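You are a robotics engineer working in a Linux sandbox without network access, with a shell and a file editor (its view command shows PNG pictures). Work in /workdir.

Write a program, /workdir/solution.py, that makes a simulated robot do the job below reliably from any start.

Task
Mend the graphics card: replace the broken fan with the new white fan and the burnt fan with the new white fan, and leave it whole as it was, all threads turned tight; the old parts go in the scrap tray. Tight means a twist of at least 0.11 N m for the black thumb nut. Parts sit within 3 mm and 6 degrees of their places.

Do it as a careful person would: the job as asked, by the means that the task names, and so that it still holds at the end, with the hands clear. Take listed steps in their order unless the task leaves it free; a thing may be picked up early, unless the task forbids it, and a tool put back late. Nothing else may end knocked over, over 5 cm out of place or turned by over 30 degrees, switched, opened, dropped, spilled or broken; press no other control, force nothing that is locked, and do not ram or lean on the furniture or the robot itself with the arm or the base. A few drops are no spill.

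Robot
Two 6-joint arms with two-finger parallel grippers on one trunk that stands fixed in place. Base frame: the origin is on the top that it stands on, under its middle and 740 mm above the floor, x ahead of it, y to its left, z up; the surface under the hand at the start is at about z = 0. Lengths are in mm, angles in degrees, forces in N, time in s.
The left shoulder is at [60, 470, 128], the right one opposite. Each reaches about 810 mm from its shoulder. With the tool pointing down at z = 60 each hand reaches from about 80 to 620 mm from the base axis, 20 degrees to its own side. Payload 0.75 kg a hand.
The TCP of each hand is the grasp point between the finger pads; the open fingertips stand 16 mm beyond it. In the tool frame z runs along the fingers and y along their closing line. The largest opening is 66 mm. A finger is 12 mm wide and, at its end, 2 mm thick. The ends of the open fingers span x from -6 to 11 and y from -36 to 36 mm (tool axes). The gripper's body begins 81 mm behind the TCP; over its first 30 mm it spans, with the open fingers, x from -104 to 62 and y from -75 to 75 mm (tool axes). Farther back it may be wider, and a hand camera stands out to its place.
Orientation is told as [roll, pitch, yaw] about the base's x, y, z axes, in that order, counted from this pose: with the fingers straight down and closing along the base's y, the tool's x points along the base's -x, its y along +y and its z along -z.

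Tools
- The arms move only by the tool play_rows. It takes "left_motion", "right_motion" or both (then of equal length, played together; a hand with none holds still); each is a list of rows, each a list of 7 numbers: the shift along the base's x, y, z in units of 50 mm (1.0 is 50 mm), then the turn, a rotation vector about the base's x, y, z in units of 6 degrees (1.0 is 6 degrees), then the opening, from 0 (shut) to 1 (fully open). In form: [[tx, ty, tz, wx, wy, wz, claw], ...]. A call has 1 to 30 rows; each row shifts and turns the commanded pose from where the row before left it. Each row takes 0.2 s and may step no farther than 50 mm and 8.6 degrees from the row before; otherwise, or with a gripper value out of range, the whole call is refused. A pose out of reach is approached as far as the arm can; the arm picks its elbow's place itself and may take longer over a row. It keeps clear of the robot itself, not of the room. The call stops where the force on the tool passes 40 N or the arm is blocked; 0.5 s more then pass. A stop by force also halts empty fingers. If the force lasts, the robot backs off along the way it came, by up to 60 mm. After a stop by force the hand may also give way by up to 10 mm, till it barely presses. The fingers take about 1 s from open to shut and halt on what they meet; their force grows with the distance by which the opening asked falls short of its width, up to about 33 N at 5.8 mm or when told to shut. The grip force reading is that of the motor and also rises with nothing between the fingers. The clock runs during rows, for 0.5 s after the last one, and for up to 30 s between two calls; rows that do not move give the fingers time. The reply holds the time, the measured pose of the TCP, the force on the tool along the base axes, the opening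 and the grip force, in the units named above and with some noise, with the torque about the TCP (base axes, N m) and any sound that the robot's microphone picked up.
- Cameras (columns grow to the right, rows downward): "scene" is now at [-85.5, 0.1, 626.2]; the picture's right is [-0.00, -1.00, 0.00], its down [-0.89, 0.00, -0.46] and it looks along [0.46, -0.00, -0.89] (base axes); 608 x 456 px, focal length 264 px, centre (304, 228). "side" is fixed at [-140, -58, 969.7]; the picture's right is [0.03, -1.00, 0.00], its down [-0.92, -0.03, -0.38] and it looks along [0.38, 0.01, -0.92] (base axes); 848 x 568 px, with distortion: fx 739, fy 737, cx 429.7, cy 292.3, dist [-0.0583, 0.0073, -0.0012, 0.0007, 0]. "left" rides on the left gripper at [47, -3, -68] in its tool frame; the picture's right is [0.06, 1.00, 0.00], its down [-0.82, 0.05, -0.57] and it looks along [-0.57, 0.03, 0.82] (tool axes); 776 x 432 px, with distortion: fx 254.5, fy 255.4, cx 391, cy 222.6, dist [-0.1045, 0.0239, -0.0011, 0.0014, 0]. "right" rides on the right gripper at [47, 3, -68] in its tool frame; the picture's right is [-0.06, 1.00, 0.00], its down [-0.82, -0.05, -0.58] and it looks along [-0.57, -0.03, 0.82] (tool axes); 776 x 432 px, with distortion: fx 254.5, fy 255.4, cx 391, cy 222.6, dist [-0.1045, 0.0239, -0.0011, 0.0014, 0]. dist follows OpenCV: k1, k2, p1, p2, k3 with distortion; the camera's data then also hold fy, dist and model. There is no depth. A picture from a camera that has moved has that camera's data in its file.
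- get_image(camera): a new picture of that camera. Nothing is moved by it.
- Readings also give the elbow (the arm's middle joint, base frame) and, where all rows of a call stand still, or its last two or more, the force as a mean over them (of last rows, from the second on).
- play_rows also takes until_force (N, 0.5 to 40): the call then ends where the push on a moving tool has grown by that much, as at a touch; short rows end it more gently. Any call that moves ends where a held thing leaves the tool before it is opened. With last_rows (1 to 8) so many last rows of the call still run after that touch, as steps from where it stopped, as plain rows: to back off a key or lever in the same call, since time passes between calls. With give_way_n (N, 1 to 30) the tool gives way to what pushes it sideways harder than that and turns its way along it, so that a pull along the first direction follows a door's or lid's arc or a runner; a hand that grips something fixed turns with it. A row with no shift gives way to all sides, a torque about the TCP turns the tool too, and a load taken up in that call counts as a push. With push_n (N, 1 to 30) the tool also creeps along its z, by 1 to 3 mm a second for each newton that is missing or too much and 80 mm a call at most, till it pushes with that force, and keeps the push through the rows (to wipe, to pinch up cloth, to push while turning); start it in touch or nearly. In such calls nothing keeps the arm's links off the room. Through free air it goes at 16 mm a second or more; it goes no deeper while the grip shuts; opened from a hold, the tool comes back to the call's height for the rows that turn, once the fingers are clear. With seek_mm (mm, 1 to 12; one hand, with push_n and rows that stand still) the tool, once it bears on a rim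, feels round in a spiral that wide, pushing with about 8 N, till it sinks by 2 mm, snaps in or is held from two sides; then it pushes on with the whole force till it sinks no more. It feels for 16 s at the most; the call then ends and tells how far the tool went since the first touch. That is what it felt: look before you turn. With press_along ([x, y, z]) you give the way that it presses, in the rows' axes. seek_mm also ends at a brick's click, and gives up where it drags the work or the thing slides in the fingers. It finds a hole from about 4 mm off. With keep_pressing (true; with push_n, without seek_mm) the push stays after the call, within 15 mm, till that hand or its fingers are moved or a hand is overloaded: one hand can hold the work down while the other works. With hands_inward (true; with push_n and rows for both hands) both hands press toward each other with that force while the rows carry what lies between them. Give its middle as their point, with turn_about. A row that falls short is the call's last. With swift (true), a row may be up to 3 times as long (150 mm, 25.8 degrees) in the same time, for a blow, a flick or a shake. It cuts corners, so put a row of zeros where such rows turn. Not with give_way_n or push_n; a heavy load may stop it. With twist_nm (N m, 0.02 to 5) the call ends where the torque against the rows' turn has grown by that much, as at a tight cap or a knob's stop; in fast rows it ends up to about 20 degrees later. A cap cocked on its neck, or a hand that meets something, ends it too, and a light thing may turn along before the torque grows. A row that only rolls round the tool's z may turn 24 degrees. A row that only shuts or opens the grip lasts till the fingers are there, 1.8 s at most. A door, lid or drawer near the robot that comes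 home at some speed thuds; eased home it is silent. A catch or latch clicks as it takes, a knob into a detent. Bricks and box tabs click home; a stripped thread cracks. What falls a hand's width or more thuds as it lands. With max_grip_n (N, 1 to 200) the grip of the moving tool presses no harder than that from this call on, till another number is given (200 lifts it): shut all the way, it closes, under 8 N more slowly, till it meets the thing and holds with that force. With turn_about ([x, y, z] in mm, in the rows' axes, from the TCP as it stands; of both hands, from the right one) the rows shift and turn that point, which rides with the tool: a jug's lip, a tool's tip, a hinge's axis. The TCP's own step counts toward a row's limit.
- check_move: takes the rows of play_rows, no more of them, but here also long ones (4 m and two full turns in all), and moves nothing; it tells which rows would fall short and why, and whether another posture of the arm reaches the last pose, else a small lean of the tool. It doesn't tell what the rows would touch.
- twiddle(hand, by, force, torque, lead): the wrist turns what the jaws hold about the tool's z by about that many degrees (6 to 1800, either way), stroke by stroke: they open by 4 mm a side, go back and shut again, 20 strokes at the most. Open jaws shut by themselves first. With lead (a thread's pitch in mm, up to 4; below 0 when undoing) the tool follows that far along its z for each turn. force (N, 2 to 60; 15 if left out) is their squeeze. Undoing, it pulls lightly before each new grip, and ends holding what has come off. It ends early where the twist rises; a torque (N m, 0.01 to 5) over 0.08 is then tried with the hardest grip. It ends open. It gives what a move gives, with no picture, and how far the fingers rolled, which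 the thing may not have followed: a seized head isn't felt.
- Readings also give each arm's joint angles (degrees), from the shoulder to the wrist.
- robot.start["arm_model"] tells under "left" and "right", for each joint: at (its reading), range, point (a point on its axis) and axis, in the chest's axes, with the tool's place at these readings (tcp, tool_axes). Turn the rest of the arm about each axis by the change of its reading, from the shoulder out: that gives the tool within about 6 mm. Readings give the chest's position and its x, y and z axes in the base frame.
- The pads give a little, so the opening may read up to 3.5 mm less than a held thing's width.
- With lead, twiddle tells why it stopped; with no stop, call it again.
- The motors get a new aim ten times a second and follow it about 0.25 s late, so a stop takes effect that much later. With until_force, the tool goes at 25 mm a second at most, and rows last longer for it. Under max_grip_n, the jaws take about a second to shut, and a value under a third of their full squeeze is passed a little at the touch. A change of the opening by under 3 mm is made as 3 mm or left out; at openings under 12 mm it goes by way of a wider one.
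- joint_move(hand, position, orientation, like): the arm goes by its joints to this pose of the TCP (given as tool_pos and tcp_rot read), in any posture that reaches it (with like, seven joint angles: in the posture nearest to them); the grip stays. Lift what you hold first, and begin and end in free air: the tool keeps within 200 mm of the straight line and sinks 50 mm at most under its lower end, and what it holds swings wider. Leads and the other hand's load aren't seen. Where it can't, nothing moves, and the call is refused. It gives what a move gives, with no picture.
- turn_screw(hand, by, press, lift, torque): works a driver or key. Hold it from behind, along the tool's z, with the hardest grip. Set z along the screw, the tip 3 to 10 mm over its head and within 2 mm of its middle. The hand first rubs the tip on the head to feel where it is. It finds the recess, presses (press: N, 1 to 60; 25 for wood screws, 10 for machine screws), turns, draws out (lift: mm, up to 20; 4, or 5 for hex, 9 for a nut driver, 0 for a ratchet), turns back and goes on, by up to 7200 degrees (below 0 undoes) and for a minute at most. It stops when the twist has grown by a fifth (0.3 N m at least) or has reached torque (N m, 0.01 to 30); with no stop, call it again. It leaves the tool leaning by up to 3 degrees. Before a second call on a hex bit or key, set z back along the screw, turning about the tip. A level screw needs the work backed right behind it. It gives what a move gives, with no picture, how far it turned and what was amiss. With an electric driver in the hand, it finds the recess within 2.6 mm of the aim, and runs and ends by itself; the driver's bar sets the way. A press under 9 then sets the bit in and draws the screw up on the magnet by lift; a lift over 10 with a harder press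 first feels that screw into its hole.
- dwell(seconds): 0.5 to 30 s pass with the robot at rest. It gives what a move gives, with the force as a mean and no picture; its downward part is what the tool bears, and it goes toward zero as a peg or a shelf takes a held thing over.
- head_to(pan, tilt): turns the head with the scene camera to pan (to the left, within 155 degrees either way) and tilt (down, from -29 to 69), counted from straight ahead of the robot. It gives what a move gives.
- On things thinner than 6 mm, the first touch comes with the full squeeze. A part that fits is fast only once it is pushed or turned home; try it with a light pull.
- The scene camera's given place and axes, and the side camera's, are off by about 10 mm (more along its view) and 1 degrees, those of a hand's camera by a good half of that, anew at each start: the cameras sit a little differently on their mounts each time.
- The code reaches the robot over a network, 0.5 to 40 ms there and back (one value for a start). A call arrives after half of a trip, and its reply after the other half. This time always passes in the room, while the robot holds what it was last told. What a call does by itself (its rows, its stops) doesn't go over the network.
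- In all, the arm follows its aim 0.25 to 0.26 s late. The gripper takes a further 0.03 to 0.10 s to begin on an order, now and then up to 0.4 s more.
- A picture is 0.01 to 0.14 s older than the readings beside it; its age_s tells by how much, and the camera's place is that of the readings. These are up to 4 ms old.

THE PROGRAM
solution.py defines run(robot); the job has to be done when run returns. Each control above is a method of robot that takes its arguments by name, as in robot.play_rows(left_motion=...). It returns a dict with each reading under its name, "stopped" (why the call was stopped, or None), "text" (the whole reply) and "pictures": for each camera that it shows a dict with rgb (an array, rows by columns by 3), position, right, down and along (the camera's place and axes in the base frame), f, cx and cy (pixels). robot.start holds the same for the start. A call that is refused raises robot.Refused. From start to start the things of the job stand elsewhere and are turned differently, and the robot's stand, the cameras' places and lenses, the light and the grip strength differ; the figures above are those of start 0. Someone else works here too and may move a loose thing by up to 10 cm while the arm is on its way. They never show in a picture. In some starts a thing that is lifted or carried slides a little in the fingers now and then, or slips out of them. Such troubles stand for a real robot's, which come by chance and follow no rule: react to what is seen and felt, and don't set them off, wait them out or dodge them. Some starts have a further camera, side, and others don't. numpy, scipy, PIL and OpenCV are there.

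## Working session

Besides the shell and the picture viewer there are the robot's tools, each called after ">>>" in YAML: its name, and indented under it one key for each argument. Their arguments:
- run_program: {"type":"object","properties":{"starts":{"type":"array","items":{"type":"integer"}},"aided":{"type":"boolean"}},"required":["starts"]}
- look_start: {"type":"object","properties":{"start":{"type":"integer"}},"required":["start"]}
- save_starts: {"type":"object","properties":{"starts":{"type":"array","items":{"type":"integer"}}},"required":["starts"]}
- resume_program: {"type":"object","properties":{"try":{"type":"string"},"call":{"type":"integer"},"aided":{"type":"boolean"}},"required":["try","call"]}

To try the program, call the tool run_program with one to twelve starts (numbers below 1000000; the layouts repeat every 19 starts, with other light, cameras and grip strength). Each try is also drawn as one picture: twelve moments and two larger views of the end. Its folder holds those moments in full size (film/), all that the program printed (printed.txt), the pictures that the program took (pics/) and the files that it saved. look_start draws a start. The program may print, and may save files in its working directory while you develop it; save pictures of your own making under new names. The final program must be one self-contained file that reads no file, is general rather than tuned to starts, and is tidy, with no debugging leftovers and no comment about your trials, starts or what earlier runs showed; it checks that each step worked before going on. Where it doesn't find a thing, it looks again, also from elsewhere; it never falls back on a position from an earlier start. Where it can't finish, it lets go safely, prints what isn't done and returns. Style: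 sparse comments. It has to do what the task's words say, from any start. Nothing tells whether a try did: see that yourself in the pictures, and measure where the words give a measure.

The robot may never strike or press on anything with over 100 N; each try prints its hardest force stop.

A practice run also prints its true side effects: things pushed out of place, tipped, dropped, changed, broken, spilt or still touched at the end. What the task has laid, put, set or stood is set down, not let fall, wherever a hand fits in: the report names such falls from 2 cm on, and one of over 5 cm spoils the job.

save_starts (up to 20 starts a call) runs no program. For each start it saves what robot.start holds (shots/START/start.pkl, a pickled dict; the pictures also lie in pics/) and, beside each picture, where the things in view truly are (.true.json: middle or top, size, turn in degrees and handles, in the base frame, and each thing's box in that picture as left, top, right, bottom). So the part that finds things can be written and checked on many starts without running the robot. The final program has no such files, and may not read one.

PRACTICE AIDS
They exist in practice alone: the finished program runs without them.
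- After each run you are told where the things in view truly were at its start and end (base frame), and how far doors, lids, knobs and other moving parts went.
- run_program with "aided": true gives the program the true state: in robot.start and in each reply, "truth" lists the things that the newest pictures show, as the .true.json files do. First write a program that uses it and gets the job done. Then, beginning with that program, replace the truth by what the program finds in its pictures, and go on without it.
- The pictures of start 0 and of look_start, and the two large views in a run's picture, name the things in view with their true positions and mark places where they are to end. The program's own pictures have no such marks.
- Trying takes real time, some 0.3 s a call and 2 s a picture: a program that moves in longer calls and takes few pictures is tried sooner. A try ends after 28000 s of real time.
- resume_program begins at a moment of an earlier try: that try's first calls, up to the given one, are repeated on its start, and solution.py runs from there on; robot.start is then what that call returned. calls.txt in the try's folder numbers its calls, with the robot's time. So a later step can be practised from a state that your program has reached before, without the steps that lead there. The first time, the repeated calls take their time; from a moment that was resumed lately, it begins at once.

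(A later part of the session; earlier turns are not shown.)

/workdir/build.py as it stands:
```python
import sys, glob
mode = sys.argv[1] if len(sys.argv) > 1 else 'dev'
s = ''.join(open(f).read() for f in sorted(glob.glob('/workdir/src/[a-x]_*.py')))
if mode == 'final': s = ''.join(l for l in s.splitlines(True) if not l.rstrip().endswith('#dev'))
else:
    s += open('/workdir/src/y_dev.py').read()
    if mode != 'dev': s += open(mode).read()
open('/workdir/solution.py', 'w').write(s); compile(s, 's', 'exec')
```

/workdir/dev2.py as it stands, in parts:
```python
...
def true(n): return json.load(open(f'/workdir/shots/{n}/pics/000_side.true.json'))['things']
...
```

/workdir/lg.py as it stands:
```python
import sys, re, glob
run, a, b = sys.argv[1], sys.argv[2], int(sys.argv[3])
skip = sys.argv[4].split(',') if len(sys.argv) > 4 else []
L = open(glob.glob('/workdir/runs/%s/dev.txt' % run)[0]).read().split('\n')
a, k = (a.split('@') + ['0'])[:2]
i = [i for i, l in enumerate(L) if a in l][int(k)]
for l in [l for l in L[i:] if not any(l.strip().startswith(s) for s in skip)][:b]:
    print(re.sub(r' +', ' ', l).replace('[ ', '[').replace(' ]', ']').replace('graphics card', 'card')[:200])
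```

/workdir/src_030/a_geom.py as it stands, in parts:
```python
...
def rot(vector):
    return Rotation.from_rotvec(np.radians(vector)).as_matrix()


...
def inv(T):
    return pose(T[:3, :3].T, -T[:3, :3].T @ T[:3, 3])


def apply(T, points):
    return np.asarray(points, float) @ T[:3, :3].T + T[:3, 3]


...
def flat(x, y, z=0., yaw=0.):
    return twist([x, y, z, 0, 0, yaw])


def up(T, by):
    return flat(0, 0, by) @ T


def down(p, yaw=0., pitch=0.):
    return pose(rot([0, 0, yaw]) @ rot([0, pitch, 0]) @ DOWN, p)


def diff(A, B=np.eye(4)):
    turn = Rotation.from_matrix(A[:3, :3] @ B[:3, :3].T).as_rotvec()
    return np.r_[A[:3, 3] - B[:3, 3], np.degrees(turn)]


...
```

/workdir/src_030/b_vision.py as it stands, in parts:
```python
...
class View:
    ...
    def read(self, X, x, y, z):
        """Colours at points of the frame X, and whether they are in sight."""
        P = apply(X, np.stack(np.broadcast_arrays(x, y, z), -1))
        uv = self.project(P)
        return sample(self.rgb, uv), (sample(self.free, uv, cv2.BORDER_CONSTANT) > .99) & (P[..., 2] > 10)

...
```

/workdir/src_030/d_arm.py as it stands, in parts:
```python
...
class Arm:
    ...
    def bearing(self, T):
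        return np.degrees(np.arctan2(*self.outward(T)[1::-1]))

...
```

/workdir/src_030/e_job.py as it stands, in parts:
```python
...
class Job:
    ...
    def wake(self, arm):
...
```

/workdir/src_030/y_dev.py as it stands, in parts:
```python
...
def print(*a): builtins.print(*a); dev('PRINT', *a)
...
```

```bash
cd /workdir && for s in 2 3 5 6 8 10 12 18; do echo "== $s"; grep -hE "put (broken|burnt|shroud|thumb)|fan miss|PRINT" runs/030_start$s/dev.txt | sed 's/  */ /g' | cut -c1-110 | head -16; done; python3 -c "
exec(open('dev2.py').read())
for t in true(8): print(t)
"
```

```text
== 2
 put thumb nut [-0.5 0.54 -1.08 0.07 0.24 -0.43]
 put thumb nut [ 0.82 1.2 0.72 0.42 -0.17 0.32]
 put shroud [ 0.47 -1.58 -0.04 -0.99 -0.13 -0.18]
 put broken fan [ 1.8 1.86 12.07 1.12 -0.5 0.05]
PRINT scrap_fan: something lies under the broken fan
 put broken fan [ 0.79 0.92 11.79 0.81 -0.28 0.26]
PRINT scrap_fan: something lies under the broken fan
 put broken fan [ 1.13 1.9 10.1 0.75 -0.24 -0.13]
PRINT scrap_fan: something lies under the broken fan
 put broken fan [-0.91 1.79 10.07 0.8 -0.19 -0.12]
PRINT scrap_fan: something lies under the broken fan
 put broken fan [ 0.06 2.06 8. 0.57 -0.46 0.04]
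PRINT scrap_fan: something lies under the broken fan
 put broken fan [ 0.65 -0.63 7.48 0.62 -0.17 0.02]
PRINT scrap_fan: something lies under the broken fan
PRINT Traceback (most recent call last):
== 3
 put thumb nut [-0.07 -0.76 -0.03 -0.5 0.11 -0.15]
 put thumb nut [0.06 0.26 0.49 0.11 0.01 0.1 ]
 put shroud [ 0.27 -0.51 0.04 -0.27 -0.02 0.04]
 put broken fan [ 0.03 0.37 1.45 0.74 -0.19 -0.16]
 fan miss [ 0.29 0.3 -0.05 -0.02 -0.01 0.04]
 put burnt fan [-0.1 -0.91 1.03 -0.07 -0. 0.18]
PRINT fit_fan: the fan does not go into its seat
PRINT fit_fan: the fan does not go into its seat
PRINT fit_fan: the fan does not go into its seat
 fan miss [ 0.48 0.16 -0.7 -0.06 0.05 -0.28]
PRINT put_on_nut: the thumb nut is not to be seen
PRINT put_on_nut: the thumb nut is not to be seen
PRINT put_on_nut: the thumb nut is not to be seen
PRINT put_on_nut: the thumb nut is not to be seen
PRINT put_on_nut: the thumb nut is not to be seen
PRINT put_on_nut: the thumb nut is not to be seen
== 5
 put thumb nut [ 0.36 -1.62 1.4 -0.42 -0.22 -0.16]
 put thumb nut [-0.55 -1.61 0.24 -0.68 0.08 0.49]
 put shroud [-0.47 1.38 -0.59 0.4 0.11 0.23]
 put broken fan [-1.28 -1. 2.41 -0.16 0.08 0.33]
PRINT fit_fan: the fan does not go into its seat
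 fan miss [ 0.22 0.3 -0.4 0.06 0.03 0.12]
 put burnt fan [ 2.43 1.67 2.49 0.56 -0.63 -0.02]
PRINT fit_fan: the fan does not go into its seat
PRINT fit_fan: the fan does not go into its seat
 fan miss [ 0.81 0.03 -0.46 0.07 0.14 -0.07]
PRINT put_on_shroud: the shroud does not go over the studs
PRINT put_on_shroud: the shroud does not go over the studs
PRINT put_on_shroud: the shroud does not go over the studs
== 6
 put thumb nut [-0.42 0.31 1.08 -0.12 0.1 -0.36]
 put thumb nut [-0. 5.11 -0.74 0.81 -0.19 0.37]
 put shroud [-2.42 2.21 -0.43 0.2 -0.15 0.65]
 put broken fan [ 3.97 -1.93 1.56 0.57 -0.85 -0.09]
 fan miss [ 0.01 0.42 -0.45 0.04 -0.05 0. ]
 put burnt fan [-1.42 2.63 2.38 0.25 -0.29 0.19]
 fan miss [ 0.3 0.21 -0.83 -0.03 -0.03 -0.11]
PRINT put_on_shroud: the shroud is not to be seen
PRINT put_on_nut: the thumb nut is not to be seen
PRINT put_on_nut: the thumb nut is not to be seen
== 8
 put thumb nut [-0.95 -5.95 0.51 -1.24 0.27 -0.32]
 put thumb nut [ 0.35 -1.19 0.14 -0.62 -0.45 -0.79]
 put shroud [ 0.04 2.81 -0.1 0.73 -0.08 -0.43]
 put broken fan [ 2.38 -2.01 2.93 -0.67 -0.19 0.21]
 fan miss [-0.2 0.27 -0.06 -0.02 0. 0.12]
 put burnt fan [-0.1 0.22 1.2 0.17 0.15 0.3 ]
 fan miss [ 0.31 -0.05 0.21 -0.14 0.16 -0.05]
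PRINT put_on_nut: the thumb nut is not to be seen
PRINT put_on_nut: the hand does not get to its place
PRINT put_on_nut: the fingers did not close on the thumb nut
== 10
 put thumb nut [ 1.14 1.69 1.69 -0.67 0.06 -0.9 ]
 put thumb nut [ 0.83 -0.96 -0.11 -0.43 -0.09 -0.31]
 put shroud [-0.7 -1.23 -0.24 -0.21 0.06 0.05]
PRINT scrap_fan: the scrap tray is not to be seen
PRINT scrap_fan: the broken fan slipped out of the fingers
PRINT scrap_fan: the broken fan is not to be seen
PRINT scrap_fan: the broken fan is not to be seen
PRINT scrap_fan: the broken fan is not to be seen
PRINT scrap_fan: the broken fan is not to be seen
PRINT Traceback (most recent call last):
== 12
 put thumb nut [-1.51 -2.16 0.49 -1.08 0.38 -0.37]
 put thumb nut [ 0.04 0.11 0. 0.38 -0.04 0.44]
 put shroud [ 0.88 -1.73 0.34 -0.25 0.09 -0.31]
 put broken fan [ 1.55 0.22 1.4 0.39 -0.32 -0.17]
 fan miss [-0.21 0.13 -0.96 0.03 0.05 0.05]
 put burnt fan [ 1.09 1.17 0.54 0.24 -0.4 0.18]
PRINT fit_fan: the fan does not go into its seat
PRINT fit_fan: the fan does not go into its seat
PRINT fit_fan: the fan does not go into its seat
PRINT fit_fan: the fan does not go into its seat
PRINT fit_fan: the fan does not go into its seat
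PRINT fit_fan: the fan does not go into its seat
PRINT Traceback (most recent call last):
== 18
 put thumb nut [ 0.16 0.22 1.09 -0.4 0.05 -0.22]
 put thumb nut [ 1.34 -1.14 -0.61 -0.26 -0.17 0.14]
 put shroud [ 0.05 2.43 -0.17 0.39 -0.05 0.03]
 put broken fan [ 1.22 -2.27 0.6 -0.06 0.05 -0.52]
 fan miss [ 0.3 0.31 -0.11 0.02 0.14 0.07]
 put burnt fan [ 0.49 0.41 0.44 0.13 -0.29 -0.21]
 fan miss [ 0.26 0.03 0.34 -0.26 -0.07 0.42]
{'name': 'clamped graphics card', 'centre': [223.0, 162.0, 36.0], 'size': [290.0, 120.0, 72.0], 'yaw': -81.0, 'tilt': 0, 'foot_top_z': [0.0, 72.0], 'box': [357, 266, 534, 382]}
{'name': 'white fan', 'centre': [239.0, 488.0, 10.0], 'size': [50.0, 50.0, 12.0], 'yaw': -27.0, 'tilt': 0, 'foot_top_z': [4.0, 16.0], 'box': [330, 238, 347, 256]}
{'name': 'white fan', 'centre': [223.0, 162.0, 54.0], 'size': [50.0, 50.0, 12.0], 'yaw': -81.0, 'tilt': 0, 'foot_top_z': [48.0, 60.0], 'box': [419, 291, 452, 314]}
{'name': 'white fan', 'centre': [226.0, 404.0, 10.0], 'size': [50.0, 50.0, 12.0], 'yaw': -90.0, 'tilt': 0, 'foot_top_z': [4.0, 16.0], 'box': [339, 254, 372, 280]}
{'name': 'red shroud', 'centre': [223.0, 162.0, 59.0], 'size': [216.0, 58.0, 9.0], 'yaw': -81.0, 'tilt': 0, 'foot_top_z': [54.0, 63.0], 'box': [375, 267, 506, 336]}
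{'name': 'black thumb nut', 'centre': [208.0, 260.0, 72.0], 'size': [18.0, 18.0, 18.0], 'yaw': -81.0, 'tilt': 0, 'foot_top_z': [63.0, 81.0], 'box': [385, 263, 397, 277]}
{'name': 'black thumb nut', 'centre': [238.0, 64.0, 72.0], 'size': [18.0, 18.0, 18.0], 'yaw': -81.0, 'tilt': 0, 'foot_top_z': [63.0, 81.0], 'box': [483, 306, 496, 323]}
{'name': 'broken fan', 'centre': [214.0, 219.0, 54.0], 'size': [50.0, 50.0, 12.0], 'yaw': -81.0, 'tilt': 0, 'foot_top_z': [48.0, 60.0], 'box': [392, 278, 425, 301]}
{'name': 'burnt fan', 'centre': [232.0, 105.0, 54.0], 'size': [50.0, 50.0, 12.0], 'yaw': -81.0, 'tilt': 0, 'foot_top_z': [48.0, 60.0], 'box': [448, 303, 482, 328]}
{'name': 'vga scrap', 'top': [249.0, -144.0, 4.0], 'size': [158.0, 98.0], 'yaw': -79.0}
{'name': 'yellow cloth', 'centre': [293.0, -487.0, 18.0], 'corners': [[373.0, -406.0, 3.0], [177.0, -499.0, 16.0], [178.0, -502.0, 2.0], [396.0, -481.0, 9.0]], 'top_z': 53.0, 'own_corners': [[178.0, -502.0, 2.0], [280.0, -482.0, 1.0], [345.0, -409.0, 6.0], [255.0, -539.0, 2.0]], 'lies_open': 0.22, 'box': [831, 488, 870, 587]}
{'name': 'graphics card leaflet', 'centre': [488.0, 141.0, 133.0], 'size': [420.0, 193.0, 265.0], 'yaw': -102.0, 'tilt': 0, 'foot_top_z': [0.0, 265.0], 'box': [455, 97, 701, 360]}
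{'name': 'spares tray', 'centre': [226.0, 446.0, 6.0], 'size': [170.0, 100.0, 12.0], 'yaw': -90.0, 'tilt': 0, 'foot_top_z': [0.0, 12.0], 'box': [293, 234, 386, 286]}
{'name': 'scrap tray', 'centre': [249.0, -144.0, 14.0], 'size': [170.0, 110.0, 28.0], 'yaw': -79.0, 'tilt': 0, 'foot_top_z': [0.0, 28.0], 'box': [524, 362, 682, 474]}
```

```bash
cd /workdir && cat exp.py; cat runs/034_start8/printed.txt | head -30; python3 lg.py 030_start8 'STEP put_on_nut 99' 14 'call'; grep -h "spot " runs/0{28,30}_start*/dev.txt | sed 's/  */ /g' | cut -c1-70 | awk '{printf "%s |", $0} NR%3==0{print ""}' | sed -E 's/([0-9]+)\.[0-9]{3,}/\1/g; s/spot //g; s/thumb //g'
```

```text
def main(robot):
    job, name, args = dev_load(robot, '030_start8', 290)
    arm = job.arms[0]
    def check(T):
        rows, C = [], arm.command
        for G in (up(T, 150), T):
            rows.append((diff(G, C) / [50, 50, 50, 6, 6, 6]).tolist() + [.9]); C = G
        return robot.check_move(left_motion=rows)
    texts = {}
    for b in (-25, 10):
      for z in (22, 60):
        for rel in (0, -45, -90, 45, 90):
            line_ = []
            for r in (100, 130, 160, 190, 220):
                for pitch in (0, 8, 16, 24, 32):
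                    p = arm.shoulder * [1, 1, 0] + rot([0, 0, b]) @ [r, 0, z]
                    T = pose(rot([0, 0, b]) @ rot([0, pitch, 0]) @ rot([0, 0, rel]) @ DOWN, p)
                    R = check(T); t = R['text']
                    texts.setdefault(''.join(c for c in t if not c.isdigit())[:90], (r, z, rel, pitch, t[:400], list(R.keys())))
                    if 'short' not in t.split('\n')[0] or 'no row' in t: break
                else: pitch = 99
                line_.append(pitch)
            dev('bearing', b, 'z', z, 'rel', rel, line_)
    for v in texts.values(): dev(v)
STEP put_on_nut 99 t 643.4 396.3
 look #63 left thumb nut s=0.98 [0. 3. 0.] 36 1.00 off [-0.07 0.04 0.45 -0.66 1.07 -2.2] T [154.93 -19.98 0.01 -79.89 0.]
 look #64 left thumb nut s=1.00 [-3. 1. 0.] 32 0.89 off [-0.07 0.03 0.47 -0.67 1.23 -2.2] T [154.66 -18.55 -0.04 -79.89 0.]
 settle 11 [-0.34 0.6 -6.68 1.19 2.66 -0.24]
PRINT put_on_nut: the hand does not get to its place
STEP put_on_nut 99 t 661.8 396.3
 look #65 left thumb nut s=0.98 [0. 2. 0.] 36 1.00 off [-0.06 0.02 0.51 -0.63 1.38 -2.19] T [154.47 -17.85 -0.09 -79.89 0.]
 look #66 left thumb nut s=1.02 [-3. 1. 0.] 35 0.97 off [-0.07 0.04 0.53 -0.64 1.42 -2.19] T [154.33 -17.3 -0.13 -79.89 0.]
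 settle 1 [0.82 0.47 0.67 -0.28 -0.09 0.2]
 settle 2 [0.36 -0.16 0.38 -0.59 0.1 0.18]
 look #67 left card s=0.80 [-4. 0. 0.] 54 1.00 off [-0.08 0.03 0.47 -0.62 1.3 -2.19] T [217.96 166.36 -0. -80.69 0.]
 look #68 left card s=0.79 [0. 2. -2.] 48 1.00 off [-0.09 -0.01 0.41 -0.6 1.14 -2.19] T [218.3 165.49 -0. -80.69 0.]
 NOT SEEN card [(0.79, array([0., 2., -2.]))]
 candidates card [(0.87, array([218., 166.]))]
 shroud left 46 [ 40. 212.] 80.0 | nut left 36 [-28. 252.] -89 | nut left 31.0 [-36. 180.] -89 |
 shroud left 47 [ 36. 204.] 70.0 | nut left 35 [-20. 264.] -89 | nut right 45 [ 92. -168.] -89 |
 shroud right 45 [ 124. -128.] 80.0 | nut left 47.0 [160. 32.] -89 | nut right 45 [ 36. -152.] -89 |
 shroud left 46 [104. 180.] 80.0 | nut left 43.0 [200. 240.] -89 | nut right 45 [ 116. -144.] -89 |
 shroud left 45 [ 92. 164.] -80.0 | nut left 47 [ 8. 152.] -89 | nut right 45 [ 140. -160.] -89 |
 shroud right 44 [ 12. -228.] -80.0 | nut left 45 [ 76. 160.] -89 | nut right 44 [ 96. -228.] -89 |
 shroud right 44 [ 96. -184.] -89 | nut left 45 [108. 112.] -89 | nut right 47.0 [ 12. -160.] -89 |
 shroud left 46 [ 76. 180.] -80.0 | nut left 45 [ -8. 180.] -89 | nut left 39 [152. -20.] -89 |grep: runs/028_start*/dev.txt: No such file or directory
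```

```bash
cd /workdir && cat > exp.py <<'E'

def main(robot):
    job = Job(robot)
    arm = job.arms[0]
    job.wake(arm)
    def check(T):
        rows, C = [], arm.command
        for G in (up(T, 150), T):
            rows.append((diff(G, C) / [50, 50, 50, 6, 6, 6]).tolist() + [.9]); C = G
        return robot.check_move(left_motion=rows)
    for b in (100, 60, 30, 0):
      for z in (21, 130):
        out = []
        for rel in (0, -45, 45):
            for r in range(70, 230, 15):
                p = rot([0, 0, b]) @ [r, 0, z]
                T = down(p, arm.bearing(flat(*p)) + rel)
                R = check(T)
                if 'every row is in reach' in R or 'every row is in reach' in R['text']: break
            else: r = 999
            x, y, _ = apply(inv(T), [0, 0, 0])
            out.append((rel, r, round(float(np.hypot(max(0, abs(x + 21) - 83), max(0, abs(y) - 75))))))
        print('pole bearing', b, 'z', z, out)
E
python3 build.py exp.py
```

```text
(no output)
```

>>> run_program:
  starts: [8]
  aided: true

```text
start 8: the program ran to its end; ended at 5 s after 73 calls; force stops 0; side effects: none; picture: runs/035_start8/film.png
truly, at the start (base frame, mm): clamped graphics card middle [223.0, 162.0, 36.0], turned -81.0 degrees; white fan middle [239.0, 488.0, 10.0], turned -27.0 degrees; white fan middle [223.0, 162.0, 54.0], turned -81.0 degrees; white fan middle [226.0, 404.0, 10.0], turned -90.0 degrees; red shroud middle [223.0, 162.0, 59.0], turned -81.0 degrees; black thumb nut middle [208.0, 260.0, 72.0], turned -81.0 degrees; black thumb nut middle [238.0, 64.0, 72.0], turned -81.0 degrees; broken fan middle [214.0, 219.0, 54.0], turned -81.0 degrees; burnt fan middle [232.0, 105.0, 54.0], turned -81.0 degrees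; vga scrap top [249.0, -144.0, 4.0], turned -79.0 degrees; yellow cloth middle [293.0, -487.0, 18.0], its own corners [[178.0, -502.0, 2.0], [280.0, -482.0, 1.0], [345.0, -409.0, 6.0], [255.0, -539.0, 2.0]], 22% lying open; graphics card leaflet middle [488.0, 141.0, 133.0], turned -102.0 degrees; spares tray middle [226.0, 446.0, 6.0], turned -90.0 degrees; scrap tray middle [249.0, -144.0, 14.0], turned -79.0 degrees
truly, at the end (base frame, mm): clamped graphics card middle [223.0, 162.0, 36.0], turned -81.0 degrees; white fan middle [239.0, 488.0, 10.0], turned -27.0 degrees; white fan middle [223.0, 162.0, 54.0], turned -81.0 degrees; white fan middle [226.0, 404.0, 10.0], turned -90.0 degrees; red shroud middle [223.0, 162.0, 59.0], turned -81.0 degrees; black thumb nut middle [208.0, 260.0, 72.0], turned -81.0 degrees; black thumb nut middle [238.0, 64.0, 72.0], turned -81.0 degrees; broken fan middle [214.0, 219.0, 54.0], turned -81.0 degrees; burnt fan middle [232.0, 105.0, 54.0], turned -81.0 degrees; vga scrap top [249.0, -144.0, 4.0], turned -79.0 degrees; yellow cloth middle [293.0, -487.0, 18.0], its own corners [[178.0, -502.0, 2.0], [280.0, -482.0, 1.0], [345.0, -409.0, 6.0], [255.0, -539.0, 2.0]], 22% lying open; spares tray middle [226.0, 446.0, 6.0], turned -90.0 degrees; graphics card leaflet middle [488.0, 141.0, 133.0], turned -102.0 degrees; scrap tray middle [249.0, -144.0, 14.0], turned -79.0 degrees; orange staff t-shirt middle [327.0, 797.0, 48.0], its own corners (two of the hem, then the upper outer ends) [[336.0, 703.0, 8.0], [308.0, 807.0, 6.0], [457.0, 717.0, 16.0], [268.0, 728.0, 5.0]], the middle of its top edge [360.0, 908.0, 8.0], 12% lying open; wash basket middle [350.0, 805.0, 35.0], turned -90.0 degrees
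pole bearing 100 z 21 [(0, 145, 28), (-45, 115, 31), (45, 85, 0)]
pole bearing 100 z 130 [(0, 145, 28), (-45, 100, 17), (45, 85, 0)]
pole bearing 60 z 21 [(0, 85, 0), (-45, 130, 22), (45, 115, 36)]
pole bearing 60 z 130 [(0, 70, 0), (-45, 115, 7), (45, 85, 6)]
pole bearing 30 z 21 [(0, 115, 30), (-45, 115, 4), (45, 115, 33)]
pole bearing 30 z 130 [(0, 70, 0), (-45, 70, 0), (45, 70, 0)]
pole bearing 0 z 21 [(0, 115, 39), (-45, 100, 1), (45, 100, 14)]
pole bearing 0 z 130 [(0, 70, 0), (-45, 70, 0), (45, 70, 0)]
```

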